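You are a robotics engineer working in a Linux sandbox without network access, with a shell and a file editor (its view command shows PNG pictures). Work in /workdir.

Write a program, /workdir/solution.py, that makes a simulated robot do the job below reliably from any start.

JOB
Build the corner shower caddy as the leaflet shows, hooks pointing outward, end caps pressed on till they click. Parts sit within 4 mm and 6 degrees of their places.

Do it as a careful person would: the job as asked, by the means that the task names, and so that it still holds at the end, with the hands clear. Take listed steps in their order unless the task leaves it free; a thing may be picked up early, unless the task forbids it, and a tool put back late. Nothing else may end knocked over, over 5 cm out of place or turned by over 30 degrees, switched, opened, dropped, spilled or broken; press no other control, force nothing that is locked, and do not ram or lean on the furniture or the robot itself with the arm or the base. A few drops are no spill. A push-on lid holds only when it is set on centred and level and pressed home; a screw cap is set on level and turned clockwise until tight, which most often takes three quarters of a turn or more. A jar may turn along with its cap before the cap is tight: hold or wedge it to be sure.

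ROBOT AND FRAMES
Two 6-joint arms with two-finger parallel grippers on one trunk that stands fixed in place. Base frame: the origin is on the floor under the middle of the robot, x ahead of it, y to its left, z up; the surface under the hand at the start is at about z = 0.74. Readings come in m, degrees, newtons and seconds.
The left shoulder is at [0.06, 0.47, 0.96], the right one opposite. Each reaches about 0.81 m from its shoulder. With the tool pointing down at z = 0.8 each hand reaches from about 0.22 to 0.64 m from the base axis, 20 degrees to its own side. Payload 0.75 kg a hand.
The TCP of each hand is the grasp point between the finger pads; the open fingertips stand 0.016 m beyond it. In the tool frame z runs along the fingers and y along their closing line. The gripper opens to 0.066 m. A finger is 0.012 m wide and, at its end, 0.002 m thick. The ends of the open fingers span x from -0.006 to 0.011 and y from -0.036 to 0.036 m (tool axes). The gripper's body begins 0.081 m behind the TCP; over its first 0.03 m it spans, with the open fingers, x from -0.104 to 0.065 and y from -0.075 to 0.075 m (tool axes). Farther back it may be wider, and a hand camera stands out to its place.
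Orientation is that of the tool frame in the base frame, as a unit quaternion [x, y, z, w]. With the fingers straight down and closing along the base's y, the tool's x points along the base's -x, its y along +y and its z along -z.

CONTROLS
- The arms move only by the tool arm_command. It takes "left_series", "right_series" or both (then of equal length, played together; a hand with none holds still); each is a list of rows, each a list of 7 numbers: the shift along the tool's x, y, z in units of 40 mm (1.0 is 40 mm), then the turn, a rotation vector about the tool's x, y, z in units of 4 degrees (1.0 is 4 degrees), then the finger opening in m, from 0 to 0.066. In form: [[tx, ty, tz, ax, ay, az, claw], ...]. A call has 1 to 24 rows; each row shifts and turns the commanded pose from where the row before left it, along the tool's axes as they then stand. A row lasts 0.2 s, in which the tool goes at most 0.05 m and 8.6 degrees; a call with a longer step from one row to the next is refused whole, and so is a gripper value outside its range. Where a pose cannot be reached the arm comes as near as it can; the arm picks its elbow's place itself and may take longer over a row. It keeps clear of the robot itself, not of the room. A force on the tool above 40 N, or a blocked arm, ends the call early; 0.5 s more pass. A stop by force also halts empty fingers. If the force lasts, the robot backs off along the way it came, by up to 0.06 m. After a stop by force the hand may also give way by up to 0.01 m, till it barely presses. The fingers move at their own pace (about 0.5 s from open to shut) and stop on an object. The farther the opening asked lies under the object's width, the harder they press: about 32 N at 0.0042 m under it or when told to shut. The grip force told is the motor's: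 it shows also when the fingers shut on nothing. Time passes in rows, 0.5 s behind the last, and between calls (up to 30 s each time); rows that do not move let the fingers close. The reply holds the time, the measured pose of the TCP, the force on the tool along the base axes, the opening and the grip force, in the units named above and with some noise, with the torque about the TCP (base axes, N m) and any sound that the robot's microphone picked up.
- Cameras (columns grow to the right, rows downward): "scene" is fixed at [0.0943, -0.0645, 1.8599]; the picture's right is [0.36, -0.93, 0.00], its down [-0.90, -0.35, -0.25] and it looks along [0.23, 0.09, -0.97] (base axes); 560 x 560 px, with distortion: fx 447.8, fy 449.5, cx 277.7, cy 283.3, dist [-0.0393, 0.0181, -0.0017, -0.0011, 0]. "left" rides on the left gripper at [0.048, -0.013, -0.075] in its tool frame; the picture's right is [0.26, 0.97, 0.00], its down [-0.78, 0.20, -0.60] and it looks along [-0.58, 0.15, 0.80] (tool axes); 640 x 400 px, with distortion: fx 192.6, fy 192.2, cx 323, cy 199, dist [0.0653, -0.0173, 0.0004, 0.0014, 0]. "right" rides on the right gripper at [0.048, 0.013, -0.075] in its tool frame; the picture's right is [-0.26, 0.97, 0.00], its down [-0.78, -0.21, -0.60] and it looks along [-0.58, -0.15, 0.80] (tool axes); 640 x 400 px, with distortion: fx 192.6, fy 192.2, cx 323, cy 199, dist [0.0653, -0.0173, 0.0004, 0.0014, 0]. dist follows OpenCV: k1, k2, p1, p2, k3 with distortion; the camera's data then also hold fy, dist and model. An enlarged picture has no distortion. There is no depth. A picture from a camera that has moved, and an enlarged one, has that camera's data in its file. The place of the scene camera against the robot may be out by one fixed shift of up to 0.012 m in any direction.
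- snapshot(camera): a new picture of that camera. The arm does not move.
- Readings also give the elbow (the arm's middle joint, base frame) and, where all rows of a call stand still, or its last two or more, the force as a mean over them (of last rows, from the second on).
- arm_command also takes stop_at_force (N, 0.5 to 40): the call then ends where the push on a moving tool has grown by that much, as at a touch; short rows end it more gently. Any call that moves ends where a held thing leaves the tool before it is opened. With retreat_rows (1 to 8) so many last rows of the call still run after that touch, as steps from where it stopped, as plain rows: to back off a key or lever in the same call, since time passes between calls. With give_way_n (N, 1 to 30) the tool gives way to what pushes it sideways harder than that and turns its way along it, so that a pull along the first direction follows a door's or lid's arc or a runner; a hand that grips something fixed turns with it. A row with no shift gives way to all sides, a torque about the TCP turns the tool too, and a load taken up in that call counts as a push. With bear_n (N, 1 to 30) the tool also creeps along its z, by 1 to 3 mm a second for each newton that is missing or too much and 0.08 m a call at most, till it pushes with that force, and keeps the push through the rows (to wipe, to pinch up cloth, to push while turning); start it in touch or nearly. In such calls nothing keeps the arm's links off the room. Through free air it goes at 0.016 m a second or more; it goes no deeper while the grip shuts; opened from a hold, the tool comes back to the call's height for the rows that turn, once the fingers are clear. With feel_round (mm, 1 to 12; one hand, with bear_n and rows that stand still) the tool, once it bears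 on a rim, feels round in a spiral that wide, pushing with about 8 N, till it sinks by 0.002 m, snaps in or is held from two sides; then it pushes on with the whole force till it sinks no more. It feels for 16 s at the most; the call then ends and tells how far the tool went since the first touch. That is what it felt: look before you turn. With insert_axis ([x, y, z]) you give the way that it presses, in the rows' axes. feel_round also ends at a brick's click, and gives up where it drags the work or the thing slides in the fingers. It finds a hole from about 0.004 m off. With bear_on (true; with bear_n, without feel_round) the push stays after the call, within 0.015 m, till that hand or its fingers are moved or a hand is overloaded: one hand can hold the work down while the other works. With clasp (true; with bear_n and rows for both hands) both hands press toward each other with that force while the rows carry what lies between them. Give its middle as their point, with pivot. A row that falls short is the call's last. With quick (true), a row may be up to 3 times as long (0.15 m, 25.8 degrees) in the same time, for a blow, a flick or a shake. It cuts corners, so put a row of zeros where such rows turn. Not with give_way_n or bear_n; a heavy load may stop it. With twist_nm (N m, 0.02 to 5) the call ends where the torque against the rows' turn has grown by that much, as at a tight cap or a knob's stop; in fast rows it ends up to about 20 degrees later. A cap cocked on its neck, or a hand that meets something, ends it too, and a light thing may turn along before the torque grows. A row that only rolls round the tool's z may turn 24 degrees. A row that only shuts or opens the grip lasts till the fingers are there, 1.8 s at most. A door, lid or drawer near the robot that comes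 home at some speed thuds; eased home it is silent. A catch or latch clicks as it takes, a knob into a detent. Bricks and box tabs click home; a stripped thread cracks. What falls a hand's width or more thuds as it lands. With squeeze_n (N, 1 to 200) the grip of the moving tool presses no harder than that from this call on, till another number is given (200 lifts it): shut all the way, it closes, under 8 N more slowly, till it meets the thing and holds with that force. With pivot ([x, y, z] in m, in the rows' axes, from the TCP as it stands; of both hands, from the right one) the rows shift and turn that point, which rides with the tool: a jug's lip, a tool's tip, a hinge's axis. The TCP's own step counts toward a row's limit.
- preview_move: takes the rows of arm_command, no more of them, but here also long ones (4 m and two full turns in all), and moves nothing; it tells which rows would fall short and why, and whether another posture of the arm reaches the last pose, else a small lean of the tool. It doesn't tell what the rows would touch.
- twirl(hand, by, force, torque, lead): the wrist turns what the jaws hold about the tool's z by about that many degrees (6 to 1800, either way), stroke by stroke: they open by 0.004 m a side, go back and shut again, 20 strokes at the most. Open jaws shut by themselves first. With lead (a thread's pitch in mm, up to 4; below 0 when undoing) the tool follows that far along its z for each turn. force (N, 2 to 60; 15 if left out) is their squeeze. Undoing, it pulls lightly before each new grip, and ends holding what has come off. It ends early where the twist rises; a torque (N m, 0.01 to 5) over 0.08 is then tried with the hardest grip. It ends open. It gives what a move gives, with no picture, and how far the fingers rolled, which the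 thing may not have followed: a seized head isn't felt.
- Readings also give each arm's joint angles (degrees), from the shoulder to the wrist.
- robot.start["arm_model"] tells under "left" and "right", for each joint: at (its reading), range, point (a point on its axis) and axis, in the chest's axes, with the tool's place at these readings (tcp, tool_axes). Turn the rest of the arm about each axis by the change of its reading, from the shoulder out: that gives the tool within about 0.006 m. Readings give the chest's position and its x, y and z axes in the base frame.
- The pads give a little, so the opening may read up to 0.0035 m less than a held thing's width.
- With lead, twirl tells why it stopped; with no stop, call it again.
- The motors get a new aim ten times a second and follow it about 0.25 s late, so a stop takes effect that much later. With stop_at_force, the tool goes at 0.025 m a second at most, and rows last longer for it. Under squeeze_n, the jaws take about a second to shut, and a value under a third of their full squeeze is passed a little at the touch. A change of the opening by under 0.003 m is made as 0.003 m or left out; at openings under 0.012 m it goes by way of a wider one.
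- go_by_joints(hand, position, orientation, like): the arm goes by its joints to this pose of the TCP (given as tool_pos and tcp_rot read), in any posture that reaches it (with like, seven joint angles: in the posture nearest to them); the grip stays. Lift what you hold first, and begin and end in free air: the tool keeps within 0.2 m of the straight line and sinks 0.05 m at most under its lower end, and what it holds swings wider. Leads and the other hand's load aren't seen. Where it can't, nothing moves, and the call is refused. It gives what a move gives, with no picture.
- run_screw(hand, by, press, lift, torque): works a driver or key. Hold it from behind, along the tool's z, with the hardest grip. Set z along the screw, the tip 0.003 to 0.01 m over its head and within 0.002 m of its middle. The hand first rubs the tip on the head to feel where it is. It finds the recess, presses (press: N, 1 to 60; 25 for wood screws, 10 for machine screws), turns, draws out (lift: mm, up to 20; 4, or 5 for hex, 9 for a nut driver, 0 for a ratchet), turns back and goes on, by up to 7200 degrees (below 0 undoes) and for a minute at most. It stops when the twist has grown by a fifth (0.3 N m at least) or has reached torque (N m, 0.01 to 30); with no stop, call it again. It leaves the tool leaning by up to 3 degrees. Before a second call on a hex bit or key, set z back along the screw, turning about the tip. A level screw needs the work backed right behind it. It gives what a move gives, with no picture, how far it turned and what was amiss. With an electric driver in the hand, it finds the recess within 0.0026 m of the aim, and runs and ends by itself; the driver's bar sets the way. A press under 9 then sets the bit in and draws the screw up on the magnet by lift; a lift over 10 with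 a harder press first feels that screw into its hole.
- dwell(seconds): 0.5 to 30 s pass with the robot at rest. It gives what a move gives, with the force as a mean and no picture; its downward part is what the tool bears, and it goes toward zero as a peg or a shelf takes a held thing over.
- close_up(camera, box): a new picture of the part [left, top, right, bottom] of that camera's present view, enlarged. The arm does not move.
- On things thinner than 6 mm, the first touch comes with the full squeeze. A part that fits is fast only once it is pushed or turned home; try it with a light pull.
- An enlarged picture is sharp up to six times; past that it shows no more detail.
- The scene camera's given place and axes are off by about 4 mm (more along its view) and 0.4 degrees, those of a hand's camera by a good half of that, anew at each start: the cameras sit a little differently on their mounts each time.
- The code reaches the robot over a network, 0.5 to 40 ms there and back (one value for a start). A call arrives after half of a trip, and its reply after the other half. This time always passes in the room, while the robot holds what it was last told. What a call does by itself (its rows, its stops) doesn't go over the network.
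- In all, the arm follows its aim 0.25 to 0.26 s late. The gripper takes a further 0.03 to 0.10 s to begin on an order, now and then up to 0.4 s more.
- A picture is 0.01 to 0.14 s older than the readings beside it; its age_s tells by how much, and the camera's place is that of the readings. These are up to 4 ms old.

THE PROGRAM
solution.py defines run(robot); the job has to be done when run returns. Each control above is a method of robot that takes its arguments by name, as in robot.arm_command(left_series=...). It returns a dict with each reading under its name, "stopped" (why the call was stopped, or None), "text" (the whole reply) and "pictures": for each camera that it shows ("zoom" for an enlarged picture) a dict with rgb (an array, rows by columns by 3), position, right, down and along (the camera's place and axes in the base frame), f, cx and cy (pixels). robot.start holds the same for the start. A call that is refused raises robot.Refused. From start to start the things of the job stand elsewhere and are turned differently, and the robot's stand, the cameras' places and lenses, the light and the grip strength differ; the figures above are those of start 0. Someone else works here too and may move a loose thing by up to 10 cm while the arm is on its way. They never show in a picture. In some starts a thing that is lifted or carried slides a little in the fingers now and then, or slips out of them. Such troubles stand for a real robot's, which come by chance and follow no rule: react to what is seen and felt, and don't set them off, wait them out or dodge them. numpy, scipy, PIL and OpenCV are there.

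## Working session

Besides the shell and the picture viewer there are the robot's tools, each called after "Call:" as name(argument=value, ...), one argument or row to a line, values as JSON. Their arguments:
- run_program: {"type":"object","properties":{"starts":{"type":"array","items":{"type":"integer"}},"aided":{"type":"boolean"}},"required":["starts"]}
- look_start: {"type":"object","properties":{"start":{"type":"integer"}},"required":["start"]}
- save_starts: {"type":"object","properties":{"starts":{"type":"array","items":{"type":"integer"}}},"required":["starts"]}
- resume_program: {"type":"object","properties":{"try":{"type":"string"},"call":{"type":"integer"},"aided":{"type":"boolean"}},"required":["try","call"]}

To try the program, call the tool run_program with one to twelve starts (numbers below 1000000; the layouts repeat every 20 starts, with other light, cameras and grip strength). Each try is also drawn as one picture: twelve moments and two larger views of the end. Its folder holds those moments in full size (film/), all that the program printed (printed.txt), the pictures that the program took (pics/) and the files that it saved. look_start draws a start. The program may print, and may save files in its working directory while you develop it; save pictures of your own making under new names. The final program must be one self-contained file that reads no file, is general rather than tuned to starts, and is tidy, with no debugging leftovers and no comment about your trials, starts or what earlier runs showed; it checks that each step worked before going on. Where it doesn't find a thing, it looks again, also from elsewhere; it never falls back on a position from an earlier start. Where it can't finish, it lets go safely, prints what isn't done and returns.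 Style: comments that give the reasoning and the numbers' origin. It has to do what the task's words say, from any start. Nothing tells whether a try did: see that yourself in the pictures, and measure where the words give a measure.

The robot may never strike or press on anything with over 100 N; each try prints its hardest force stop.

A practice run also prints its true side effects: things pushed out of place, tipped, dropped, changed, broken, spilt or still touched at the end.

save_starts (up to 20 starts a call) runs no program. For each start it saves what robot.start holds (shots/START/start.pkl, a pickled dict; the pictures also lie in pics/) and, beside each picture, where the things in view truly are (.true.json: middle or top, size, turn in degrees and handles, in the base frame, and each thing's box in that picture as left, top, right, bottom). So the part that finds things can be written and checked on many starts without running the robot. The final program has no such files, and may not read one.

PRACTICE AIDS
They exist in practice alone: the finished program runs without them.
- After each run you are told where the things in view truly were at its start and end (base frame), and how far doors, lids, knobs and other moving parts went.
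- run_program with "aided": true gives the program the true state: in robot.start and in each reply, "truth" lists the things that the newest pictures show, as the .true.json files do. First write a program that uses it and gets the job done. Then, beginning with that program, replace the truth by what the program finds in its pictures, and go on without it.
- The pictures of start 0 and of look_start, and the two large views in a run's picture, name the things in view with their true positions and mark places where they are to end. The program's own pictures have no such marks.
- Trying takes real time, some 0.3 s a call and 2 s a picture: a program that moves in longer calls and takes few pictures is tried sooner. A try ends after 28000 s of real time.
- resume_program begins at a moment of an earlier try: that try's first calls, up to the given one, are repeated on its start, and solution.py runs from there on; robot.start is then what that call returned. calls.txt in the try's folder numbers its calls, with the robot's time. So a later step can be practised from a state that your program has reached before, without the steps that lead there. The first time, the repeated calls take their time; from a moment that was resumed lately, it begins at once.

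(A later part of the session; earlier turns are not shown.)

```bash
cd /workdir && sed -n 1,290p dev/s6_task.py
```

```text
# ---------------------------------------------------------------------------
# Handling: ways to hold each part, and picking it up and setting it down
# ---------------------------------------------------------------------------

# A held part may slide and swivel along the pads, but hardly across them.
IN_GRIP = np.array([2.5 * MM, 0.6 * MM, 2.5 * MM, 2 * DEG, 5 * DEG, 2 * DEG])


class Hold:
    """A way to hold a part. The fingers close level, over (x, y) of the part, and their tips come
    down to the given height on it. A tilt gives reach and lets the camera see under the part."""

    def __init__(self, x, y, tips, heading, tilt, width, opening, cost):
        pinch = np.array([x, y, tips + 6 * np.cos(tilt * DEG) + 7 * abs(np.sin(tilt * DEG))]) * MM
        self.tool = aimed(pinch, heading, tilt) @ inv(PINCH)
        self.tips, self.width, self.opening, self.cost = tips, width, opening, cost
        self.text = (round(x), round(y), heading, tilt)  #D


def holds(thing):
    """Tilts of 50 degrees and more serve to stand a thing up that has fallen on its side."""
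    name, found = thing.name, []

    def add(x, y, tips, heading, width, opening, best_tilt, cost=0.0, tilts=range(0, 61, 10)):
        found.extend(Hold(x, y, tips, heading, tilt, width, opening, cost + ((tilt - best_tilt) / 20) ** 2)
                     for tilt in tilts)

    if name in ("base", "hook shelf", "soap shelf"):
        # By a straight wall, 80 mm from the corner, where that passes nearest to the tray's centre
        # of mass. A base that stands far off can also be taken nearer to its front.
        for side in (1, -1):
            wall = shift(0, TRAY_CORNER) @ turn("z", 45 * side) @ shift(-side * TRAY_WALL / 2)
            for along in (80, 125) if name == "base" else (80,):
                x, y, _ = apply(wall, [0, -along * MM, 0]) / MM
                tips = TRAY_FLOOR + 2 + (BASE_FEET if name == "base" else 0)
                add(x, y, tips, 90 + 45 * side, TRAY_WALL, 18, 20, (along - 80) / 15)
    elif name.endswith("leg"):
        add(0, 0, thing.height - SPIGOT - 32, 0, 20, 36, 30, tilts=range(10, 71, 10))
    elif name == "end cap":
        add(0, 0, 14, 0, 22, 36, 25)
    elif name == "hook":
        add(0, -3.7, 2, 90, 14, 28, 10, tilts=range(-30, 61, 10))
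        for side in (1, -1):
            add(0, -3.7, 2, 90 - 90 * side, 22, 36, 10, tilts=range(0, 41, 10))
            add(-2 * side, -3.7, 1.5, 90 - 90 * side, 22, 36, 10, tilts=(45, 50, 60))
    elif name == "brush pot":
        add(0, 0, 45, 0, 51, WIDE_OPEN, 25)
    elif name == "drain grid":
        # By the ends of a fin. The farther off the middle, the more room is left beside the pot.
        for fin in (4.7, 14.2, 23.6):
            add(-fin, 0, 14, 0, 46, 58, 25, fin / 10)
    elif name == "soap":
        for back in (0, 8, 16):
            add(-back, 0, 3.5, 0, 40, 54, 25, back / 10)
    else:
        add(0, 0, 9, 0, 56, WIDE_OPEN, 20)
    return found


# For pressing: the fingertips, 8 mm apart, straddle the round top of a cap, which is 33 mm high.
ON_CAP = [Hold(-9 * np.sin(tilt * DEG), 0, 32 - tilt / 10, 0, tilt, 3, 8, (tilt / 10) ** 2) for tilt in range(0, 41, 5)]


def overlap(thing, T):
    """How far (mm) the fingertips of a tool at T reach down beside a thing."""
    return max(0.0, apply(thing.T, thing.cloud)[:, 2].max() - apply(T, finger_cloud(0))[:, 2].min()) / MM


class Place:
    """Where one of some like things belongs: on what fills another place, or else on the table.
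    The thing enters its seat by depth (mm), and is let go by drop (mm) above it."""

    def __init__(self, things, on, local, depth=0.0, drop=0.0):
        self.things, self.on, self.local, self.depth, self.drop = things, on, local, depth, drop
        self.thing, self.clicked = None, False

    @property
    def T(self):
        return self.on.thing.T @ self.local if self.on else self.local

    @property
    def done(self):
        return self.thing is not None and (self.clicked or self.thing.name != "end cap")


class Handler:
    def __init__(self, bench):
        self.bench = bench
        self.setbacks = 0  # mishaps since the job last got on

    @staticmethod
    def effort(arm, T, opening, obstacles):
        """How awkward it is to come down on T: tight, near a joint's limit, or bearing on the soft forearm roll."""
        ease = arm.ease(T)
        if ease < 1 or arm.ease(lifted(T, 45)) < -5:
            return np.inf
        gap = min(min(room(obstacles, apply(lifted(T, up), finger_cloud(opening))),
                      room(obstacles, apply(lifted(T, up), HAND_CLOUD)) - 3) for up in (0, 25, 55, 90))
        q = arm.joints_for(T)
        return np.inf if gap < 1.8 else 12 / gap + 15 / (ease + 3) + (q[3] / 90) ** 2 + (q[5] / 120) ** 2

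    def best_turn(self, arm, thing, T, tool, opening, obstacles):
        return min(((self.effort(arm, T @ turned @ tool, opening, obstacles), turned) for turned in thing.likenesses),
                   key=lambda option: option[0])

    def choose(self, thing, start, goal, arms, options=None):
        """The best arm, hold and turn for taking a thing from one pose to another, if there is any.
        After mishaps, chance has a say, so that the same thing is not tried over and over."""
        obstacles, own = self.bench.obstacles(without=thing), cKDTree(thing.cloud)
        least, best = np.inf, None
        for hold in sorted(options or holds(thing), key=lambda hold: hold.cost):
            if own.query(apply(hold.tool, HAND_CLOUD))[0].min() < 7 * MM:
                continue
            for arm in arms:
                cost, turned = self.best_turn(arm, thing, start, hold.tool, hold.opening, obstacles)
                cost += hold.cost + 2 * max(0, self.setbacks - 1) * self.bench.estimate.random.random()
                if cost < least:
                    cost += self.best_turn(arm, thing, goal, hold.tool, hold.width + 5, obstacles)[0]
                if cost < least:
                    least, best = cost, (arm, hold, turned)
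        dev.note(' choose', thing.name, least, best and (best[0].side, best[1].text))  #D
        return best

    def stand_by(self, arm, point):
        """Keep out of the other hand's way, looking at its work from the side."""
        heading = arm.bearing(point) - 27 * np.sign(arm.shoulder[1])
        T = aimed(point + 0.02 * UP, heading, 48) @ shift(-10, 0, -300)
        if length(T[:3, 3] - arm.hand.T[:3, 3]) > 0.04:
            self.bench.travel(arm, T, opening=0)

    def approach(self, thing, arm, hold, turned):
        """Look closely at a thing from just above it, and bring the open fingers to it. Returns their goal."""
        bench, was = self.bench, thing.T
        T = was @ turned @ hold.tool
        bench.travel(arm, lifted(T, overlap(thing, T) + 22), hold.opening)
        for doubt in (spread(1.5, 0.2, 0.2, 1.5), spread(5, 2, 3, 4)):
            thing.loosen(doubt)
            views = bench.inspect(thing, [arm])
            dev.look(bench, views, thing, 'pick')  #D
            if bench.agreement(views, [thing]) > 0.62:
                break
        else:
            moved_with_holder = thing.parent in bench.holders and bench.agreement(views, bench.group(thing.parent)) < 0.4
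            bench.lose(thing.parent if moved_with_holder else thing)
        if not thing.known or length(thing.T[:3, 3] - was[:3, 3]) > 0.02:
            raise Mishap(f"the {thing.name} is not where it was")
        T = thing.T @ turned @ hold.tool
        arm.settle(lifted(T, overlap(thing, T) + 6), PINCH[:3, 3], 1.2)
        for height in np.linspace(overlap(thing, T) + 6, 0, 2 + int(overlap(thing, T) / 16))[1:]:
            arm.slide(lifted(T, height))
            if arm.miss(T, PINCH[:3, 3])[2] > height + 4.5:
                raise Mishap(f"the fingers met something on their way to the {thing.name}")
        return T

    def pick(self, thing, arm, hold, turned):
        T = self.approach(thing, arm, hold, turned)
        dev.note('  at grasp', arm.miss(T, PINCH[:3, 3]))  #D
        arm.set_fingers(0)
        dev.note('  width', arm.width, hold.width, arm.miss(T, PINCH[:3, 3]), arm.reply[arm.side + '_gripper_force'])  #D
        if not max(1.0, hold.width - 5) < arm.width < hold.width + 3:
            arm.set_fingers(hold.opening)
            raise Mishap(f"the fingers missed the {thing.name}")
        # The pads centre the thing and turn it square to them; along them it stays as it was.
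        slip = to_vector(inv(arm.hand.T @ PINCH) @ T @ PINCH) * [1, 0, 1, 0, 1, 0]
        arm.grip.put(arm.hand, arm.hand.T @ PINCH @ from_vector(slip), IN_GRIP)
        thing.put(arm.grip, arm.grip.T @ inv(turned @ hold.tool @ PINCH), np.zeros(6))
        arm.held = thing

    def let_go(self, arm):
        """Open as wide as there is room, and draw the fingers up clear of the thing."""
        thing, arm.held = arm.held, None
        thing.put(None, thing.T, spread(2, 2, 2, 3))
        arm.relax()
        obstacles = self.bench.obstacles(without=thing)
        spare = [more for more in (10, 13, 16) if room(obstacles, apply(arm.hand.T, finger_cloud(arm.width + more))) > 2]
        arm.set_fingers(arm.width + max(spare, default=7))
        arm.slide(lifted(arm.hand.T, overlap(thing, arm.hand.T) + 20))

    def lower(self, arm, goal, start, end):
        """Lower the held thing between two heights over its goal, till something bears it.
        The joints give, so a few millimetres of lag are a few newtons. Returns the height reached."""
        T, height = arm.tool_for(goal), start
        while height > end:
            entered = height < start - 5
            step = min(5.5 if entered else 3, height - end)
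            arm.follow([arm.joints_for(lifted(T, height - share * step)) for share in (0.7, 1)])
            height -= step
            reached = arm.miss(T, arm.load_point)[2]
            dev.note('    lower', height, arm.miss(T, arm.load_point), arm.reply[arm.side + '_wrist_force'])  #D
            if reached - height > (4 if entered else 2.8):
                break
        return reached

    def deliver(self, arm, place):
        """Carry the held thing over its place, line it up by eye and lower it into its seat."""
        bench, thing = self.bench, arm.held
        cost, turned = self.best_turn(arm, thing, lifted(place.T, place.drop), inv(thing.T) @ arm.hand.T,
                                      arm.width + 4, bench.obstacles())
        if cost == np.inf:
            raise Mishap(f"the {thing.name} lies awkwardly in the fingers")
        # A hook hangs down farther than its pin, and has to be lined up before it passes the socket.
        hanging = max(place.depth, (place.T[2, 3] - apply(place.T, thing.cloud)[:, 2].min()) / MM)
        bench.travel(arm, arm.tool_for(lifted(place.T @ turned, hanging + 20)))
        arm.grip.loosen(IN_GRIP)
        caddy, height, blind = bench.group(bench.base) if place.on else [], hanging + 3, 0
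        for attempt in range(8):
            seat = apply(place.T, thing.cloud[thing.cloud[:, 2] < 0.01])
            views = bench.inspect(thing, bench.arms if caddy else [arm], seat, caddy)
            dev.look(bench, views, thing, 'hover')  #D
            if caddy and min(bench.agreement(views, [thing]), bench.agreement(views, caddy)) < 0.5:
                # Either the thing has slid in the fingers, or the caddy has been pushed.
                blind += 1
                if blind > 2:
                    break
                arm.grip.loosen(2.5 * blind * IN_GRIP)
                bench.base.loosen(blind * spread(4, 0, 0, 2))
                continue
            over = lifted(place.T @ turned, height)
            off = deviation(thing, thing.T, over)
            dev.note('  hover', off, 'grip', to_vector(inv(PINCH) @ arm.grip.anchor @ arm.grip.offset) / spread(1, 1, 1, 1), 'width', arm.width)  #D
            if np.any(off > [0.9, 2, 1, 0.7]):
                arm.settle(arm.tool_for(over), arm.load_point, 0.8 if caddy else 3, fresh=not attempt)
            height = place.depth + 3
            if not caddy or np.all(off < [2, 3, 2, 1.5]):
                # A cap stops 2 mm short, on its catch.
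                if self.lower(arm, place.T @ turned, height, place.drop or -2) < place.drop + 3.5:
                    return
                arm.settle(arm.tool_for(over), arm.load_point, fresh=False)
            arm.grip.loosen(IN_GRIP / 2)
        raise Mishap(f"the {thing.name} does not go in")

    def press(self, arm, forces):
        """Push straight down, harder and harder, till a snap is heard. Each joint is aimed as far
        beyond its place as it will give under that force; what still strays sideways is taken back."""
        start, stray = arm.hand.T, np.zeros(3)
        give = arm.jacobian(arm.q)[:3].T @ (start[:3, :3].T @ -UP) / STIFFNESS / DEG
        for force in forces:
            if arm.snaps or length(arm.miss(start, PINCH[:3, 3])) > 8:
                break
            try:
                arm.follow([arm.joints_for(shift(*-stray) @ start) + force * give] * 2)
            except Mishap:
                break  # the robot's own force limit; the fingers have to open before the hand rises
            stray[:2] += 0.7 * arm.miss(start, PINCH[:3, 3])[:2]
            dev.note('    press', force, arm.miss(start, PINCH[:3, 3]), arm.reply[arm.side + '_wrist_force'])  #D


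# ---------------------------------------------------------------------------
# The job, in the order of the leaflet
# ---------------------------------------------------------------------------

class Fitter(Handler):
    def __init__(self, bench):
        super().__init__(bench)
        self.site = Place([bench.base], None, None)
        long_legs = [Place(bench.long_legs, self.site, shift(*post, PAD_TOP), PEG_TOP - PAD_TOP) for post in POSTS]
        hook_shelf = Place([bench.hook_shelf], self.site, shift(z=PAD_TOP + LONG_LEG), SPIGOT)
        short_legs = [Place(bench.short_legs, leg, shift(z=LONG_LEG + BUSH_TOP), SPIGOT - BUSH_TOP) for leg in long_legs]
        soap_shelf = Place([bench.soap_shelf], self.site, lifted(hook_shelf.local, BUSH_TOP + SHORT_LEG), SPIGOT)
        soap_pan = Place([bench.soap_pan], soap_shelf, shift(0, SOAP_SEAT_Y, TRAY_FLOOR), 6)
        # The fingers do not fit between the grid and its pan, so they stop at the pan's rim.
        grid = Place([bench.grid], soap_pan, shift(z=PAN_FLOOR), 18, drop=5)
        self.places = [
            Place([bench.drip_pan], self.site, shift(0, DRIP_SEAT_Y, BASE_FEET + TRAY_FLOOR), 6),
            *long_legs,
            hook_shelf,
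            *(Place(bench.hooks, hook_shelf, socket, HOOK_PIN) for socket in SOCKETS),
            *short_legs,
            soap_shelf,
            *(Place(bench.caps, leg, shift(z=SHORT_LEG + BUSH_TOP), SPIGOT - BUSH_TOP) for leg in short_legs),
            soap_pan,
            Place([bench.pot], soap_shelf, shift(0, POT_SEAT_Y, TRAY_FLOOR), 6),
            grid,
            Place([bench.soap], grid, shift(z=GRID_HEIGHT), 1)]

    def choose_site(self):
        """Where to build: midway between the arms and as near as the table and the large things allow."""
        bench, base = self.bench, self.bench.base
        front = min(apply(thing.T, thing.cloud)[:, 0].min() for thing in bench.things)
        staying = [*bench.holders, bench.hook_shelf, bench.soap_shelf]
        obstacles = cKDTree(np.concatenate([apply(thing.T, thing.cloud) for thing in staying]))

        def cost(T):
            gaps = [obstacles.query(apply(between(base.T, T, k / 4), base.cloud[::8]), distance_upper_bound=0.04)[0].min()
                    for k in range(1, 5)]
            return T[0, 3] + 1.3 * abs(T[1, 3]) + 10 * (max(0, 0.032 - gaps[-1]) + max(0, 0.02 - min(gaps)))

        nearest = max(0.39, front + 0.09)
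```

```bash
cd /workdir && sed -n 291,560p dev/s6_task.py
```

```text
        self.site.local = min((pose((nearest + x, y, TABLE_Z)) @ turn("z", -90) for x in np.arange(0, 0.07, 0.01)
                               for y in np.arange(-0.06, 0.061, 0.01)), key=cost)
        dev.note('site', self.site.T[:3, 3] * 1000, cost(self.site.T))  #D

    def in_the_way(self):
        """The cells in which the middle of a small part would hinder the base, or be hard to get at later."""
        base = self.bench.base
        there = apply(self.site.T, base.cloud)
        return footprint(there, 100) | footprint(np.r_[there, apply(base.T, base.cloud)], 60)

    def spots(self, thing, arm, rest):
        """Poses on the free table for a thing that rests this way, the handiest for this arm first."""
        table = cv2.morphologyEx(self.bench.table.astype(np.uint8), cv2.MORPH_CLOSE, np.ones((5, 5)))
        taken = cv2.erode(table, np.ones((7, 7)), borderValue=0) == 0  # 12 mm from the edge
        for other in self.bench.standing():
            if other is not thing:
                taken |= footprint(apply(other.T, other.cloud), 8 + other.height / 4)
        found, forbidden = [], self.in_the_way()
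        for yaw in range(0, 360 if tilt_of(rest) > 1 else thing.period or 1, 30):
            # The fingers need 20 mm on each long side.
            shape = stencil(apply(turn("z", yaw) @ rest, np.r_[thing.cloud + [0, 0.02, 0], thing.cloud - [0, 0.02, 0]]))
            free = (cv2.dilate(taken.astype(np.uint8), shape) == 0) & ~forbidden
            for point in PLAN[::2, ::2][free[::2, ::2]]:
                # At half reach and askew to the arm, a thing can be taken with the hand at any tilt.
                cost = (length(point - thing.T[:3, 3]) + 2 * abs(length((point - arm.shoulder)[:2]) - 0.4)
                        + abs(abs(wrap(yaw - arm.bearing(point), 180)) - 55) / 400)
                found.append((cost, point, yaw))
        chosen = []
        for _, point, yaw in sorted(found, key=lambda spot: spot[0]):
            if len(chosen) < 10 and all(length(point - p) > 0.04 or abs(yaw - y) > 50 for p, y in chosen):
                chosen.append((point, yaw))
        return [pose(point) @ turn("z", yaw) @ rest for point, yaw in chosen]

    def set_down(self, arm, T):
        thing = arm.held
        self.deliver(arm, Place([thing], None, T, 1))
        self.let_go(arm)
        thing.put(None, T, spread(3, 0.2, 0.1, 4))

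    def put_aside(self, thing, goal):
        """Move a thing to a free spot from which it can later be taken to its goal."""
        bench = self.bench
        dev.note('ASIDE', thing.name)  #D
        for rest in thing.rests() if tilt_of(thing.T) > 30 else [np.eye(4)]:
            for arm in sorted(bench.arms, key=lambda arm: length(arm.shoulder - thing.T[:3, 3])):
                for T in self.spots(thing, arm, rest):
                    plan = self.choose(thing, thing.T, T, [arm])
                    if plan and (goal is None or self.choose(thing, T, goal, bench.arms)):
                        dev.note('  spot', T[:3, 3], yaw_of(T))  #D
                        bench.retire(bench.other(arm))
                        self.pick(thing, *plan)
                        return self.set_down(arm, T)
        raise Mishap(f"there is no way to take the {thing.name} where it has to go")

    def unload(self, arm):
        """Set down what the hand holds, wherever and however that can be done."""
        thing, obstacles = arm.held, self.bench.obstacles()
        self.bench.retire(self.bench.other(arm))
        for rest in thing.rests():
            for T in self.spots(thing, arm, rest):
                if self.best_turn(arm, thing, T, inv(thing.T) @ arm.hand.T, arm.width + 4, obstacles)[0] < np.inf:
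                    return self.set_down(arm, T)
        raise Mishap(f"there is no room to set the {thing.name} down")

    def draw_base(self):
        """The arms cannot work on the base where it stands. It is too heavy to lift by its rim, so the
        small parts are cleared away and it is slid along the table, as far as one hold allows."""
        bench, base = self.bench, self.bench.base
        for thing in (bench.pot, bench.soap, bench.grid, bench.soap_pan, bench.drip_pan):
            if (self.in_the_way() & footprint(thing.T[None, :3, 3], 0)).any():
                return self.put_aside(thing, None)
        dev.note('BASE')  #D
        for share in (1, 0.7, 0.4):
            goal = between(base.T, self.site.T, share)
            plan = self.choose(base, base.T, goal, bench.arms)
            if plan:
                break
        else:
            raise Mishap("there is no way to hold the base")
        arm = plan[0]
        self.stand_by(bench.other(arm), self.site.T[:3, 3])
        self.pick(base, *plan)
        T = arm.tool_for(goal)
        T[2, 3] = arm.hand.T[2, 3]
        arm.slide(T, 10)
        for _ in range(2):
            arm.follow(np.linspace(arm.wish, arm.wish + 0.8 * (arm.joints_for(T) - arm.q), 4)[1:])
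        self.let_go(arm)
        base.put(None, flat(base.T), spread(6, 0.2, 0.1, 4))
        self.check_base()
        dev.note('  CHECK base', deviation(base, base.T, self.site.T))  #D

    def check_base(self):
        """See where the base has got to, with all that stands on it. Returns the views."""
        bench, base = self.bench, self.bench.base
        caddy = bench.group(base)
        views = bench.inspect(base, bench.arms, np.concatenate([apply(thing.T, thing.cloud) for thing in caddy]), caddy)
        dev.look(bench, views, base, 'check')  #D
        if bench.agreement(views, caddy) < 0.5:
            if len(caddy) == 1:
                bench.lose(base)
            raise Mishap("the base is not where it should be")
        if np.all(deviation(base, base.T, self.site.T) < [15, 3, 3, 6]):
            self.site.thing = base
        return views

    def fit(self, place):
        """Fetch a thing for this place, and set it in."""
        bench = self.bench
        dev.note('FIT', place.things[0].name)  #D
        arm = next((arm for arm in bench.arms if arm.held), None)
        if not arm:
            loose = [thing for thing in place.things if all(thing is not other.thing for other in self.places)]
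            thing = min(loose, key=lambda thing: (not thing.fallen, length(thing.T[:3, 3] - place.T[:3, 3])))
            plan = self.choose(thing, thing.T, lifted(place.T, place.drop), bench.arms)
            if not plan:
                return self.put_aside(thing, lifted(place.T, place.drop))
            arm = plan[0]
            self.stand_by(bench.other(arm), place.T[:3, 3])
            self.pick(thing, *plan)
            arm.slide(lifted(arm.hand.T, 25), 6)
        thing, arm.snaps = arm.held, 0
        self.stand_by(bench.other(arm), place.T[:3, 3])
        self.deliver(arm, place)
        if thing in bench.caps:
            self.press(arm, range(6, 23, 4))  # at more than that, the pads slide down the cap
        place.thing, place.clicked = thing, arm.snaps > 0
        self.let_go(arm)
        self.check(place)

    def click(self, place):
        """Press on the top of a cap that has not yet clicked."""
        dev.note('CLICK')  #D
        plan = self.choose(place.thing, place.thing.T, place.thing.T, self.bench.arms, ON_CAP)
        if plan:
            arm = plan[0]
            self.stand_by(self.bench.other(arm), place.T[:3, 3])
            arm.snaps = 0
            self.approach(place.thing, *plan)
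            self.press(arm, range(8, 41, 4))
            place.clicked = arm.snaps > 0
            arm.relax()
            arm.slide(lifted(arm.hand.T, 25))
            self.check(place)
        if not place.clicked:
            raise Mishap("an end cap does not click")

    def check(self, place):
        """See that a thing sits right. Hooks lean by 4 degrees of themselves."""
        bench, thing = self.bench, place.thing
        seated = min((place.T @ turned for turned in thing.likenesses), key=lambda T: abs(yaw_of(inv(T) @ thing.T)))
        bench.base.loosen(spread(1, 0, 0, 0.5))
        for doubt in (spread(1, 2, 1.5, 2), spread(4, 8, 6, 6)):
            thing.put(bench.base, seated, doubt)
            views = bench.inspect(thing, bench.arms, others=bench.group(bench.base))
            dev.look(bench, views, thing, 'check')  #D
            if bench.agreement(views, [thing]) > 0.58:
                break
        else:
            bench.lose(thing)
        dev.note('  CHECK', thing.name, deviation(thing, thing.T, place.T))  #D
        if not thing.known or np.any(deviation(thing, thing.T, place.T) > [3, 3, 5.3, 5]):
            place.thing = None
            raise Mishap(f"the {thing.name} does not sit right")

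    def review(self):
        """Look the caddy over from both sides, and look closer at what seems to have left its place."""
        bench = self.bench
        dev.note('REVIEW')  #D
        filled = [place for place in self.places if place.thing and place.on.thing]
        for arm in sorted(bench.arms, key=lambda arm: length(arm.hand.T[:2, 3] - bench.base.T[:2, 3])):
            self.stand_by(arm, np.mean([thing.T[:3, 3] for thing in bench.group(bench.base)], 0) + 0.03 * UP)
        bench.base.loosen(spread(3, 0, 0, 1.5) * (1 + self.setbacks) ** 1.5)
        views = self.check_base()
        for place in filled:
            share, count = bench.support(views, [place.thing])
            dev.note('   review', place.thing.name, share, count)  #D
            if count[0] > 30 and share[0] < 0.5:
                self.check(place)

    def recover(self):
        """After a mishap: back off, see what the hands still hold, and find what has gone astray."""
        bench = self.bench
        for arm in bench.arms:
            if arm.held and arm.width < EMPTY:
                bench.lose(arm.held)
                arm.held = None
            elif arm.held is bench.base:
                self.let_go(arm)
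                bench.lose(bench.base)
            if arm.hand.T[2, 3] < 1.05:
                arm.slide(lifted(arm.hand.T, 30))
            # A thing that is due gets a second go as it is held, before it is gripped afresh.
            if arm.held and not (self.site.thing and arm.held in self.due().things and self.setbacks % 3):
                self.unload(arm)
        bench.seek()
        if self.site.thing and not any(arm.held for arm in bench.arms):
            self.review()

    def due(self):
        return next((place for place in self.places if not place.done), None)

    def step(self):
        """Do the next thing that is to be done. Returns whether that was the last."""
        place = self.due()
        dev.snap(self.bench, 'step', self)  #D
        if self.site.local is None:
            self.bench.survey()
            self.choose_site()
        elif not self.site.thing:
            self.draw_base()
        elif not place:
            self.review()
        elif place.thing:
            self.click(place)
        else:
            self.fit(place)
        return not place

    def build(self):
        """Work on till the job is done, or till eight mishaps in a row have not let it get on."""
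        upset, most = False, 0
        while self.setbacks < 8:
            try:
                if upset:
                    self.recover()
                    upset = False
                if self.step():
                    return
            except Mishap as mishap:
                print("Mishap:", mishap)
                dev.note('MISHAP', mishap)  #D
                upset = True
                self.setbacks += 1
                dev.snap(self.bench, 'mishap', self)  #D
            done = sum(place.done for place in [self.site, *self.places])
            if done > most:
                most, self.setbacks = done, 0

    def leave(self):
        """Set down whatever is still held, take the hands clear, and say how things stand."""
        for arm in sorted(self.bench.arms, key=lambda arm: not arm.held):
            try:
                if arm.held and arm.width > EMPTY:
                    self.let_go(arm) if arm.held is self.bench.base else self.unload(arm)
                arm.held = None
                self.bench.retire(arm)
            except Mishap as mishap:
                print("Mishap:", mishap)
        undone = [place.things[0].name for place in self.places if not place.done]
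        print("Not done: " + ", ".join(undone) if undone else "The caddy is built.")


def run(robot):
    fitter = Fitter(Bench(robot))
    fitter.build()
    fitter.leave()
```

```bash
cd /workdir && python3 - <<'E'
p='dev/s3_vision.py';s=open(p).read()
old=s[s.index("        # A shadow can turn a step"):s.index("        self.emphasis =")]
new='''        # A shadow can turn a step in brightness round, so where the hue changes too, that is what counts.
        # Black has no hue to go by.
        bright = np.minimum(tones[n:2 * n, 0], tones[2 * n:, 0])[keep] > tone(BLACK)[0] + 0.05
        step, certain = step[keep], (certain[n:2 * n] & certain[2 * n:])[keep]
        coloured = certain & bright & (length(step[:, 1:]) > 0.22)
'''
open(p,'w').write(s.replace(old,new))
E
cat /tmp/old.txt; python3 dev/tlook.py "021_start[246]" > /tmp/new.txt 2>&1; cat /tmp/new.txt
```

```text
1_start2/v/0815 [   1.78   -0.19    0.61   -6.63   -0.08 -179.18]
1_start4/v/0681 [-3.08 -1.21 -2.66 -0.28  5.38 -0.86]
1_start4/v/0716 [ 2.58  2.96  0.5  -0.26 -0.46 -0.87]
1_start4/v/0744 [-1.67 -2.55  0.69  0.03 -0.18  0.21]
1_start4/v/0774 [ 1.31 -0.34  0.64  0.07  0.05 -0.13]
1_start6/v/0708 [ -1.82   0.73  -0.54  -3.22   2.83 179.08]
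check_base 0.70/0.65; check_brush_pot 0.90/0.86; check_drain_grid 0.95/0.94; check_drip_pan 0.82/0.75; check_end_cap 0.96/0.92; check_hook 0.89/0.85; check_hook_shelf 0.90/0.89; check_long_leg 0.93/0.92; check_short_leg 0.94/0.92; check_soap 0.67/0.58; check_soap_pan 0.88/0.86; check_soap_shelf 0.82/0.82; hover_brush_pot 0.84/0.82; hover_drain_grid 0.90/0.89; hover_drip_pan 0.78/0.74; hover_end_cap 0.87/0.70; hover_hook 0.80/0.69; hover_hook_shelf 0.91/0.90; hover_long_leg 0.89/0.85; hover_short_leg 0.85/0.82; hover_soap 0.70/0.56; hover_soap_pan 0.82/0.79; hover_soap_shelf 0.87/0.85; pick_base 0.62/0.54; pick_brush_pot 0.96/0.91; pick_drain_grid 0.92/0.79; pick_drip_pan 0.80/0.74; pick_end_cap 0.94/0.90; pick_hook 0.86/0.83; pick_hook_shelf 0.87/0.83; pick_long_leg 0.90/0.81; pick_short_leg 0.91/0.85; pick_soap 0.84/0.48; pick_soap_pan 0.92/0.81; pick_soap_shelf 0.73/0.71 281
1_start2/v/0815 [ -0.41  -0.12   0.63   0.04  -0.27 179.91]
1_start4/v/0681 [-0.25 -0.71  0.9   0.01 -0.48 -0.28]
1_start4/v/0716 [ 2.77  2.99  0.68 -0.11 -0.01 -0.88]
1_start4/v/0744 [-1.68 -2.56  0.67 -0.17 -0.3   0.23]
1_start4/v/0774 [ 1.11 -0.33  0.71  0.08 -0.24 -0.21]
1_start6/v/0708 [  1.27   1.07   0.58   0.06   0.31 178.65]
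check_base 0.76/0.71; check_brush_pot 0.90/0.89; check_drain_grid 0.95/0.94; check_drip_pan 0.82/0.75; check_end_cap 0.96/0.92; check_hook 0.89/0.85; check_hook_shelf 0.91/0.90; check_long_leg 0.93/0.91; check_short_leg 0.94/0.91; check_soap 0.96/0.92; check_soap_pan 0.87/0.86; check_soap_shelf 0.82/0.82; hover_brush_pot 0.84/0.81; hover_drain_grid 0.90/0.89; hover_drip_pan 0.77/0.73; hover_end_cap 0.88/0.72; hover_hook 0.80/0.69; hover_hook_shelf 0.91/0.89; hover_long_leg 0.89/0.85; hover_short_leg 0.85/0.81; hover_soap 0.88/0.77; hover_soap_pan 0.85/0.80; hover_soap_shelf 0.87/0.85; pick_base 0.69/0.63; pick_brush_pot 0.93/0.91; pick_drain_grid 0.92/0.79; pick_drip_pan 0.80/0.74; pick_end_cap 0.94/0.90; pick_hook 0.90/0.87; pick_hook_shelf 0.87/0.83; pick_long_leg 0.90/0.82; pick_short_leg 0.91/0.85; pick_soap 0.93/0.63; pick_soap_pan 0.92/0.81; pick_soap_shelf 0.73/0.71 275
```

```bash
cd /workdir && cat lg.sh; grep -n "FIT hook$" runs/021_start0/log.txt; awk '/FIT hook$/{f=1} f' runs/021_start0/log.txt | grep -v "match\|^ *[0-9]* *call" | cut -c1-170 | head -70
```

```text
#!/bin/bash
# lg.sh RUN [from-call] : log without the noisy lines
d=$(ls -d /workdir/runs/$1* | head -1)
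awk -v n=${2:-0} -v m=${3:-99999} '$1>=n && $1<=m' $d/log.txt | grep -vE "^ *[0-9]+ +[0-9]+ +(match|guesses|travel|try|review)" | sed 's/array//g; s/  */ /g' | cut -c1-170
634:282  454 FIT hook
665:315  496 FIT hook
282  454 FIT hook
282  454  choose hook 7.42 ('right', (0, -4, 180, 10))
282  454   travel left [0.29 0.27 1.1 ] room 25.0 via 0.93 1.12 [-13. -26. 121. -46.  73.  84.]
283  457   travel right [ 0.29 -0.37  0.84] room 25.0 via 1.1 0.86 [ 17.  -4. 143.  13.  36. -77.]
285  459   look pick hook [0.84] rest [0.82]
285  459   truth hook [-4.73  0.5   0.58] yaw -0.17 tilt 2.05 2
288  461   at grasp [-0.02  0.43  0.93]
289  462   width 20.7 22 [-0.21  0.52  0.74] 31.7
290  465   travel right [0.3  0.06 0.94] room 25.0 via 0.89 0.96 [66. 43. 46. -0. 81. -5.]
294  472   look hover hook [0.73 0.85] rest [0.88 0.85]
294  472   truth hook [-4.49 -0.11  0.45] yaw -1.21 tilt 2.99 2
294  472   hover [ 9.44 16.68  2.99  2.35] grip [0.59 0.37 1.28 0.78 1.13 0.93] width 20.7
302  482   look hover hook [0.78 0.84] rest [0.86 0.85]
302  482   truth hook [-5.23  0.13 -0.01] yaw -0.69 tilt 0.14 1
302  482   hover [ 0.75 19.59  0.12  0.16] grip [0.54 0.33 1.36 0.55 1.02 0.72] width 20.7
305  485   look hover hook [0.76 0.85] rest [0.83 0.82]
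305  485   truth hook [-4.74  0.28  0.01] yaw -1.0 tilt 0.31 1
305  485   hover [0.51 0.58 0.33 0.13] grip [0.5  0.3  1.4  0.46 1.18 0.78] width 20.7
306  486     lower 14.0 [ 0.72 -0.26 13.58] [2.1, 2.6, 3.0]
307  488     lower 11.0 [-0.69 -0.08  9.1 ] [-2.5, -3.9, 2.7]
308  488     lower 5.5 [-0.94 -0.16  4.4 ] [1.1, 2.7, 3.7]
309  489     lower 0.0 [-0.71  0.34 -1.39] [1.5, 4.9, 3.5]
310  491     lower -2.0 [-0.71  0.34 -1.88] [0.1, -0.8, 3.9]
315  496   look check hook [0.83 0.92] rest [0.81 0.8 ]
315  496   truth hook [-4.28  0.22 -0.61] yaw -0.15 tilt 3.87 4
315  496   CHECK hook [1.31 0.1  3.84 0.26]
315  496 FIT hook
315  497  choose hook 6.16 ('right', (0, -4, 90, -10))
315  497   travel left [0.31 0.16 1.1 ] room 25.0 via 1.12 1.12 [-33. -12. 108. -44.  61.  76.]
316  499   travel right [ 0.29 -0.43  0.84] room 25.0 via 1.01 1.01 [  9.   1. 137.   1.  50.  14.]
318  502   look pick hook [0.86] rest [0.75]
318  502   truth hook [-4.28  0.88  0.27] yaw -0.68 tilt 2.72 3
321  504   at grasp [ 0.51  0.24 -0.21]
322  505   width 12.9 14 [ 0.39  0.33 -0.3 ] 31.8
323  507   travel right [ 0.3  -0.05  0.94] room 25.0 via 0.88 0.96 [58. 33. 65.  5. 89. 43.]
326  513   look hover hook [0.73 0.85] rest [0.89 0.76]
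326  513   truth hook [-4.63 -0.13 -0.02] yaw 1.06 tilt 1.47 2
326  513   hover [ 4.04 18.91  1.42  0.08] grip [ 0.55  0.15  0.01 -0.02 -0.18 -0.67] width 12.9
332  519   look hover hook [0.74 0.86] rest [0.89 0.75]
332  519   truth hook [-4.11 -0.24 -0.57] yaw 1.43 tilt 0.21 1
332  520   hover [ 0.81 18.04  0.27  0.31] grip [ 0.66  0.23 -0.32 -0.11 -0.23 -0.91] width 12.9
339  529   look hover hook [0.77 0.87] rest [0.89 0.76]
339  529   truth hook [-4.9   0.07 -0.27] yaw 0.95 tilt 0.07 1
339  529   hover [0.5  0.64 0.04 0.14] grip [ 0.69  0.25 -0.36 -0.19 -0.28 -0.73] width 12.9
340  530     lower 14.0 [ 0.64  0.14 14.97] [1.7, 2.7, 3.2]
341  531     lower 11.0 [ 0.35  0.16 12.79] [1.3, 1.1, 4.8]
342  532     lower 5.5 [-0.84  0.29  7.41] [1.0, 2.9, 5.5]
343  534     lower 0.0 [-5.26  2.24  3.85] [1.2, 3.9, 8.7]
344  535     lower -2.0 [-4.38  1.83 -0.53] [-1.1, -0.9, 4.1]
349  544   look check hook [0.28 0.53] rest [0.46 0.57]
349  544   truth hook [-1.49  0.74  3.4 ] yaw -2.4 tilt 4.93 15
351  553   look check hook [0.79 0.81] rest [0.5  0.49]
351  553   truth hook [-4.82 -1.25 -1.05] yaw -0.07 tilt 15.11 15
351  553   CHECK hook [ 5.32 10.53 15.02  1.62]
351  553 MISHAP the hook does not sit right
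352  555 REVIEW
352  555   travel right [ 0.34 -0.21  1.05] room 25.0 via 0.96 1.07 [ 22. -11. 117.  49.  59. -82.]
353  558   travel left [0.34 0.22 1.05] room 25.0 via 1.12 1.07 [-23. -12. 119. -48.  56.  85.]
356  568   look check base [0.58 0.61] rest [0.39 0.4 ]
356  568   truth base [-5.04  0.67 -0.  ] yaw -1.32 tilt 0.02 0
356  568 MISHAP the base is not where it should be
357  572 REVIEW
359  582   look check base [0.61 0.69] rest [0.4  0.37]
359  582   truth base [-5.51  0.05 -0.02] yaw -1.04 tilt 0.01 0
359  583 MISHAP the base is not where it should be
360  586 REVIEW
362  597   look check base [0.56 0.71] rest [0.45 0.4 ]
362  597   truth base [-5.89  0.14 -0.04] yaw -1.14 tilt 0.01 0
362  597 MISHAP the base is not where it should be
362  597 REVIEW
```

```bash
cd /workdir && python3 - <<'E'
import re,glob,collections,numpy as np
W=collections.defaultdict(list);Z=collections.defaultdict(list);C=collections.defaultdict(list)
for f in glob.glob('runs/02[01]_*/log.txt'):
    name=None
    for l in open(f):
        m=re.search(r'look pick (.*?) \[',l)
        if m:name=m.group(1)
        m=re.search(r'  width (\S+) (\S+) \[(.*?)\]',l)
        if m and 'hover' not in l: W[name,m.group(2)].append(float(m.group(1)));Z[name,m.group(2)].append(float(m.group(3).split()[2]))
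        m=re.search(r'CONFIRM (.*?) (\d\S+)',l)
        if m:C[m.group(1)].append(float(m.group(2)))
for k in W: print(k,len(W[k]),min(W[k]),np.median(W[k]),max(W[k]),'z',min(Z[k]),np.mean(Z[k]).round(1),max(Z[k]))
for k in C: print(k,sorted(C[k]))
E
cat dev/why.py; grep -n "awkward" -B12 runs/021_start4/log.txt | grep -v match | cut -c1-170; grep -h "choose drain grid" runs/021_*/log.txt | grep -v inf | cut -c1-100
```

```text
('soap', '40') 16 38.8 38.9 39.2 z -2.03 -0.3 0.84
('drain grid', '46') 14 44.8 44.9 45.0 z -1.1 -0.1 1.46
('soap pan', '56') 13 54.7 54.8 55.2 z -2.16 -0.6 0.99
('drip pan', '56') 15 54.7 54.8 55.0 z -2.02 -0.5 0.89
('base', '3.1') 8 2.6 2.75 2.8 z -3.23 -0.6 1.56
('long leg', '20') 18 18.4 18.45 18.8 z -1.53 0.3 1.3
('hook shelf', '3.1') 8 2.3 2.4 2.4 z -2.58 -0.9 1.71
('hook', '14') 7 12.8 12.9 15.4 z -0.63 -0.0 0.71
('hook', '22') 4 20.7 20.9 21.2 z -0.61 0.2 0.74
('short leg', '20') 9 18.4 18.6 18.8 z -1.29 0.0 1.69
('soap shelf', '3.1') 3 2.3 2.4 2.4 z -0.02 0.8 1.77
('end cap', '22') 9 20.7 20.8 21.0 z -1.43 -0.3 1.42
('brush pot', '51') 3 48.8 49.2 49.2 z 0.07 0.5 0.92
hook shelf [0.36, 0.38, 0.38, 0.68, 0.96, 0.97, 0.97, 0.97, 0.98, 0.98, 0.98, 0.98, 0.98, 0.98]
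soap shelf [0.4, 0.81, 0.81, 0.82, 0.84, 0.85, 0.86, 0.86, 0.87, 0.87, 0.87]
base [0.35, 0.46, 0.75, 0.76, 0.76, 0.76, 0.8, 0.85, 0.85, 0.87, 0.89, 0.89, 0.89, 0.9]
soap [0.29, 0.32, 0.54, 0.59, 0.6, 0.62, 0.64, 0.72, 0.84, 0.85, 0.85, 0.85, 0.87, 0.89, 0.89, 0.91]
soap pan [0.28, 0.33, 0.34, 0.37, 0.39, 0.42, 0.44, 0.47, 0.8, 0.8, 0.83, 0.85, 0.86, 0.88, 0.91, 0.91, 0.93, 0.93]
drip pan [0.25, 0.27, 0.34, 0.34, 0.36, 0.36, 0.38, 0.38, 0.41, 0.42, 0.43, 0.54, 0.68, 0.89, 0.95, 0.95, 0.95, 0.96, 0.96, 0.97, 0.97, 0.97]
drain grid [0.19, 0.35, 0.36, 0.38, 0.43, 0.48, 0.52, 0.65, 0.75, 0.76, 0.77, 0.77, 0.82, 0.84, 0.84, 0.84, 0.86, 0.89, 0.89, 0.94]
brush pot [0.3, 0.82, 0.83, 0.84, 0.85, 0.86, 0.86, 0.87, 0.88, 0.92, 0.94]
rack [0.66, 0.67, 0.67, 0.68, 0.68, 0.72, 0.72, 0.74, 0.75, 0.79]
board [0.36, 0.78, 0.81, 0.82, 0.82, 0.83, 0.85, 0.85, 0.85, 0.86, 0.88]
import sys,glob;sys.path.insert(0,'/workdir/dev')
import harness,numpy as np
m=harness.load();globals().update(m.__dict__)
def last(run,tag='step'): return m.dev.unsnap(sorted(glob.glob(f'/workdir/runs/{run}*/v/*{tag}*.pkl'))[-1],None)
def why(b,thing,T0,arms=None):
    ob=b.obstacles(without=thing)
    for arm in arms or b.arms:
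        for h in holds(thing):
            for t in thing.likenesses[:2]:
                T=T0@t@h.tool
                if arm.ease(T)>-18: print(arm.side[0],h.text,round(yaw_of(t)),'ease',round(arm.ease(T)),round(arm.ease(lifted(T,45))),arm.joints_for(T).round(),'gap',round(min(room(ob,apply(lifted(T,u),finger_cloud(h.opening))) for u in (0,25)),1),round(room(ob,apply(T,HAND_CLOUD)),1))
807-607  957   look check brush pot [0.95 0.8 ] rest [0.89 0.79]
808-607  957   truth brush pot [0.04 0.22 0.12] yaw 0.0 tilt 0.29 0
809-607  957   CHECK brush pot [0.9  0.8  0.21 0.  ]
810-607  957 FIT drain grid
811-607  957  choose drain grid 10.05 ('right', (-14, 0, 0, 40))
812-607  957   travel left [0.35 0.16 1.16] room 25.0 via 1.19 1.18 [-28.  -7.  91. -44.  70.  61.]
813-608  959   travel right [ 0.45 -0.59  0.8 ] room 24.23 via 1.06 0.98 [ -28.   48.   73.   23.   95. -147.]
815-611  963   look pick drain grid [0.79] rest [0.61]
816-611  963   truth drain grid [0.16 0.58 0.18] yaw 0.1 tilt 0.25 0
817-614  966   at grasp [-1.14  2.53 -0.44]
818-615  967   width 44.9 46 [-0.31  1.98 -0.7 ] 32.8
819:616  968 MISHAP the drain grid lies awkwardly in the fingers
820-617  969 FIT drain grid
821:617  969 MISHAP the drain grid lies awkwardly in the fingers
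822-618  970 FIT drain grid
823:618  970 MISHAP the drain grid lies awkwardly in the fingers
 46  151  choose drain grid 4.61 ('right', (-5, 0, 0, 10))
 50  148  choose drain grid 4.26 ('right', (-5, 0, 0, 10))
 59  158  choose drain grid 4.25 ('right', (-5, 0, 0, 10))
763 1194  choose drain grid 10.26 ('right', (-14, 0, 0, 40))
 50  129  choose drain grid 4.5 ('right', (-5, 0, 0, 10))
607  957  choose drain grid 10.05 ('right', (-14, 0, 0, 40))
633  991  choose drain grid 10.81 ('right', (-24, 0, 0, 30))
 73  177  choose drain grid 4.41 ('right', (-5, 0, 0, 10))
 85  199  choose drain grid 4.41 ('right', (-5, 0, 0, 10))
 50  120  choose drain grid 4.62 ('right', (-5, 0, 0, 10))
650  976  choose drain grid 9.92 ('right', (-14, 0, 0, 40))
```

```bash
cd /workdir && ls runs/021_start4/v/ | grep -E "^06(0|1)" ; cat > /tmp/w.py <<'E'
exec(open('/workdir/dev/why.py').read())
for fn in ('/workdir/runs/021_start4/v/0607_step.pkl','/workdir/runs/021_start6/v/0650_step.pkl','/workdir/runs/021_start2/v/0763_step.pkl'):
    b,f=m.dev.unsnap(fn,None)
    p=f.due();print(b.base.T[:3,3],yaw_of(b.base.T))
    ob=b.obstacles(without=b.grid)
    for arm in b.arms:
        for h in holds(b.grid):
            for t in b.grid.likenesses:
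                T=lifted(p.T,5)@t@h.tool
                g=[round(min(room(ob,apply(lifted(T,u),c)) for u in (0,25,55,90)),1) for c in (finger_cloud(51),HAND_CLOUD)]
                if arm.ease(T)>-3 and g[0]>1 and g[1]>2: print(arm.side[0],h.text,round(yaw_of(t)),'ease',round(arm.ease(T)),round(arm.ease(lifted(T,45))),arm.joints_for(T).round(),g)
b,f=m.dev.unsnap('/workdir/runs/021_start4/v/0616_mishap.pkl',None)
arm=b.right;p=f.due();ob=b.obstacles()
for t in b.grid.likenesses:
    T=lifted(p.T,5)@t@inv(b.grid.T)@arm.hand.T
    print(arm.ease(T),arm.ease(lifted(T,45)),[[round(room(ob,apply(lifted(T,u),c)),1) for u in (0,25,55,90)] for c in (finger_cloud(49),HAND_CLOUD)])
E
OMP_NUM_THREADS=1 python3 /tmp/w.py
```

```text
0607_look.pkl
0607_step.pkl
0607a_check_brush_pot.jpg
0607b_check_brush_pot.jpg
0611_look.pkl
0611a_pick_drain_grid.jpg
0616_mishap.pkl
0617_mishap.pkl
0617_step.pkl
0618_mishap.pkl
0618_step.pkl
[ 0.41 -0.05  0.74] -90.97741015093692
l (-14, 0, 0, 40) 180 ease 29 35 [-50.  27.  77. -36.  47.  54.] [3.3, 16.4]
l (-14, 0, 0, 50) 180 ease 21 26 [-48.  25.  86. -54.  39.  72.] [2.7, 4.3]
l (-24, 0, 0, 30) 180 ease 36 32 [-52.  30.  69. -24.  58.  44.] [2.8, 25.0]
l (-24, 0, 0, 40) 180 ease 29 35 [-49.  26.  79. -37.  47.  56.] [2.8, 21.2]
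l (-24, 0, 0, 50) 180 ease 21 26 [-47.  24.  88. -55.  39.  74.] [3.3, 11.2]
l (-24, 0, 0, 60) 180 ease 19 22 [-45.  23.  95. -79.  37.  97.] [2.7, 2.4]
r (-14, 0, 0, 40) 0 ease 32 38 [ 40.  14.  97.  45.  50. -67.] [3.3, 15.4]
r (-14, 0, 0, 50) 0 ease 28 33 [ 37.  13. 104.  63.  46. -85.] [2.7, 4.0]
r (-24, 0, 0, 30) 0 ease 39 46 [ 42.  15.  91.  30.  57. -54.] [2.8, 25.0]
r (-24, 0, 0, 40) 0 ease 32 38 [ 39.  13.  99.  45.  50. -68.] [2.8, 20.4]
r (-24, 0, 0, 50) 0 ease 29 33 [ 36.  12. 105.  63.  47. -87.] [3.3, 10.5]
[0.42 0.   0.74] -90.2748254859179
l (-14, 0, 0, 40) 180 ease 30 36 [-46.  21.  87. -39.  48.  62.] [1.9, 15.5]
l (-14, 0, 0, 50) 180 ease 24 29 [-43.  20.  94. -57.  42.  80.] [2.7, 3.6]
l (-24, 0, 0, 30) 180 ease 38 44 [-47.  23.  80. -25.  56.  50.] [2.8, 25.0]
l (-24, 0, 0, 40) 180 ease 29 36 [-45.  20.  89. -39.  47.  63.] [2.8, 20.2]
l (-24, 0, 0, 50) 180 ease 25 29 [-42.  19.  96. -58.  43.  82.] [3.3, 10.6]
r (-14, 0, 0, 30) 0 ease 40 41 [ 48.  25.  78.  23.  58. -47.] [1.2, 25.0]
r (-14, 0, 0, 40) 0 ease 31 37 [ 46.  21.  87.  36.  49. -60.] [3.3, 16.7]
r (-14, 0, 0, 50) 0 ease 25 29 [ 43.  20.  94.  55.  43. -79.] [2.7, 4.8]
r (-24, 0, 0, 30) 0 ease 40 43 [ 48.  23.  80.  23.  58. -49.] [2.8, 25.0]
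r (-24, 0, 0, 40) 0 ease 30 37 [ 45.  20.  89.  37.  48. -62.] [2.8, 21.5]
r (-24, 0, 0, 50) 0 ease 25 30 [ 42.  19.  96.  56.  43. -80.] [3.3, 11.9]
[ 0.41 -0.    0.74] -91.39767462980093
l (-14, 0, 0, 40) 0 ease 31 37 [-45.  21.  87. -40.  49.  64.] [1.1, 16.0]
l (-14, 0, 0, 50) 0 ease 26 31 [-43.  20.  94. -58.  44.  81.] [2.7, 4.4]
l (-24, 0, 0, 30) 0 ease 40 44 [-47.  23.  80. -27.  58.  52.] [2.7, 25.0]
l (-24, 0, 0, 40) 0 ease 31 37 [-44.  20.  89. -41.  49.  65.] [2.8, 20.9]
l (-24, 0, 0, 50) 0 ease 27 31 [-42.  19.  96. -59.  45.  83.] [3.3, 11.3]
r (-14, 0, 0, 40) 180 ease 29 35 [ 46.  20.  89.  38.  47. -61.] [3.3, 16.5]
r (-14, 0, 0, 50) 180 ease 23 28 [ 44.  19.  96.  57.  41. -80.] [2.7, 4.7]
r (-24, 0, 0, 30) 180 ease 38 45 [ 48.  22.  82.  24.  56. -49.] [2.8, 25.0]
r (-24, 0, 0, 40) 180 ease 29 35 [ 45.  19.  91.  38.  47. -63.] [2.8, 21.4]
r (-24, 0, 0, 50) 180 ease 23 28 [ 43.  17.  98.  58.  41. -82.] [3.3, 11.7]
30.751418213223957 36.786432392261425 [[1.8, 6.0, 15.1, 25.0], [13.4, 25.0, 25.0, 25.0]]
-21.03745555921583 -24.306652039679705 [[1.8, 6.1, 15.2, 25.0], [14.2, 25.0, 25.0, 25.0]]
```

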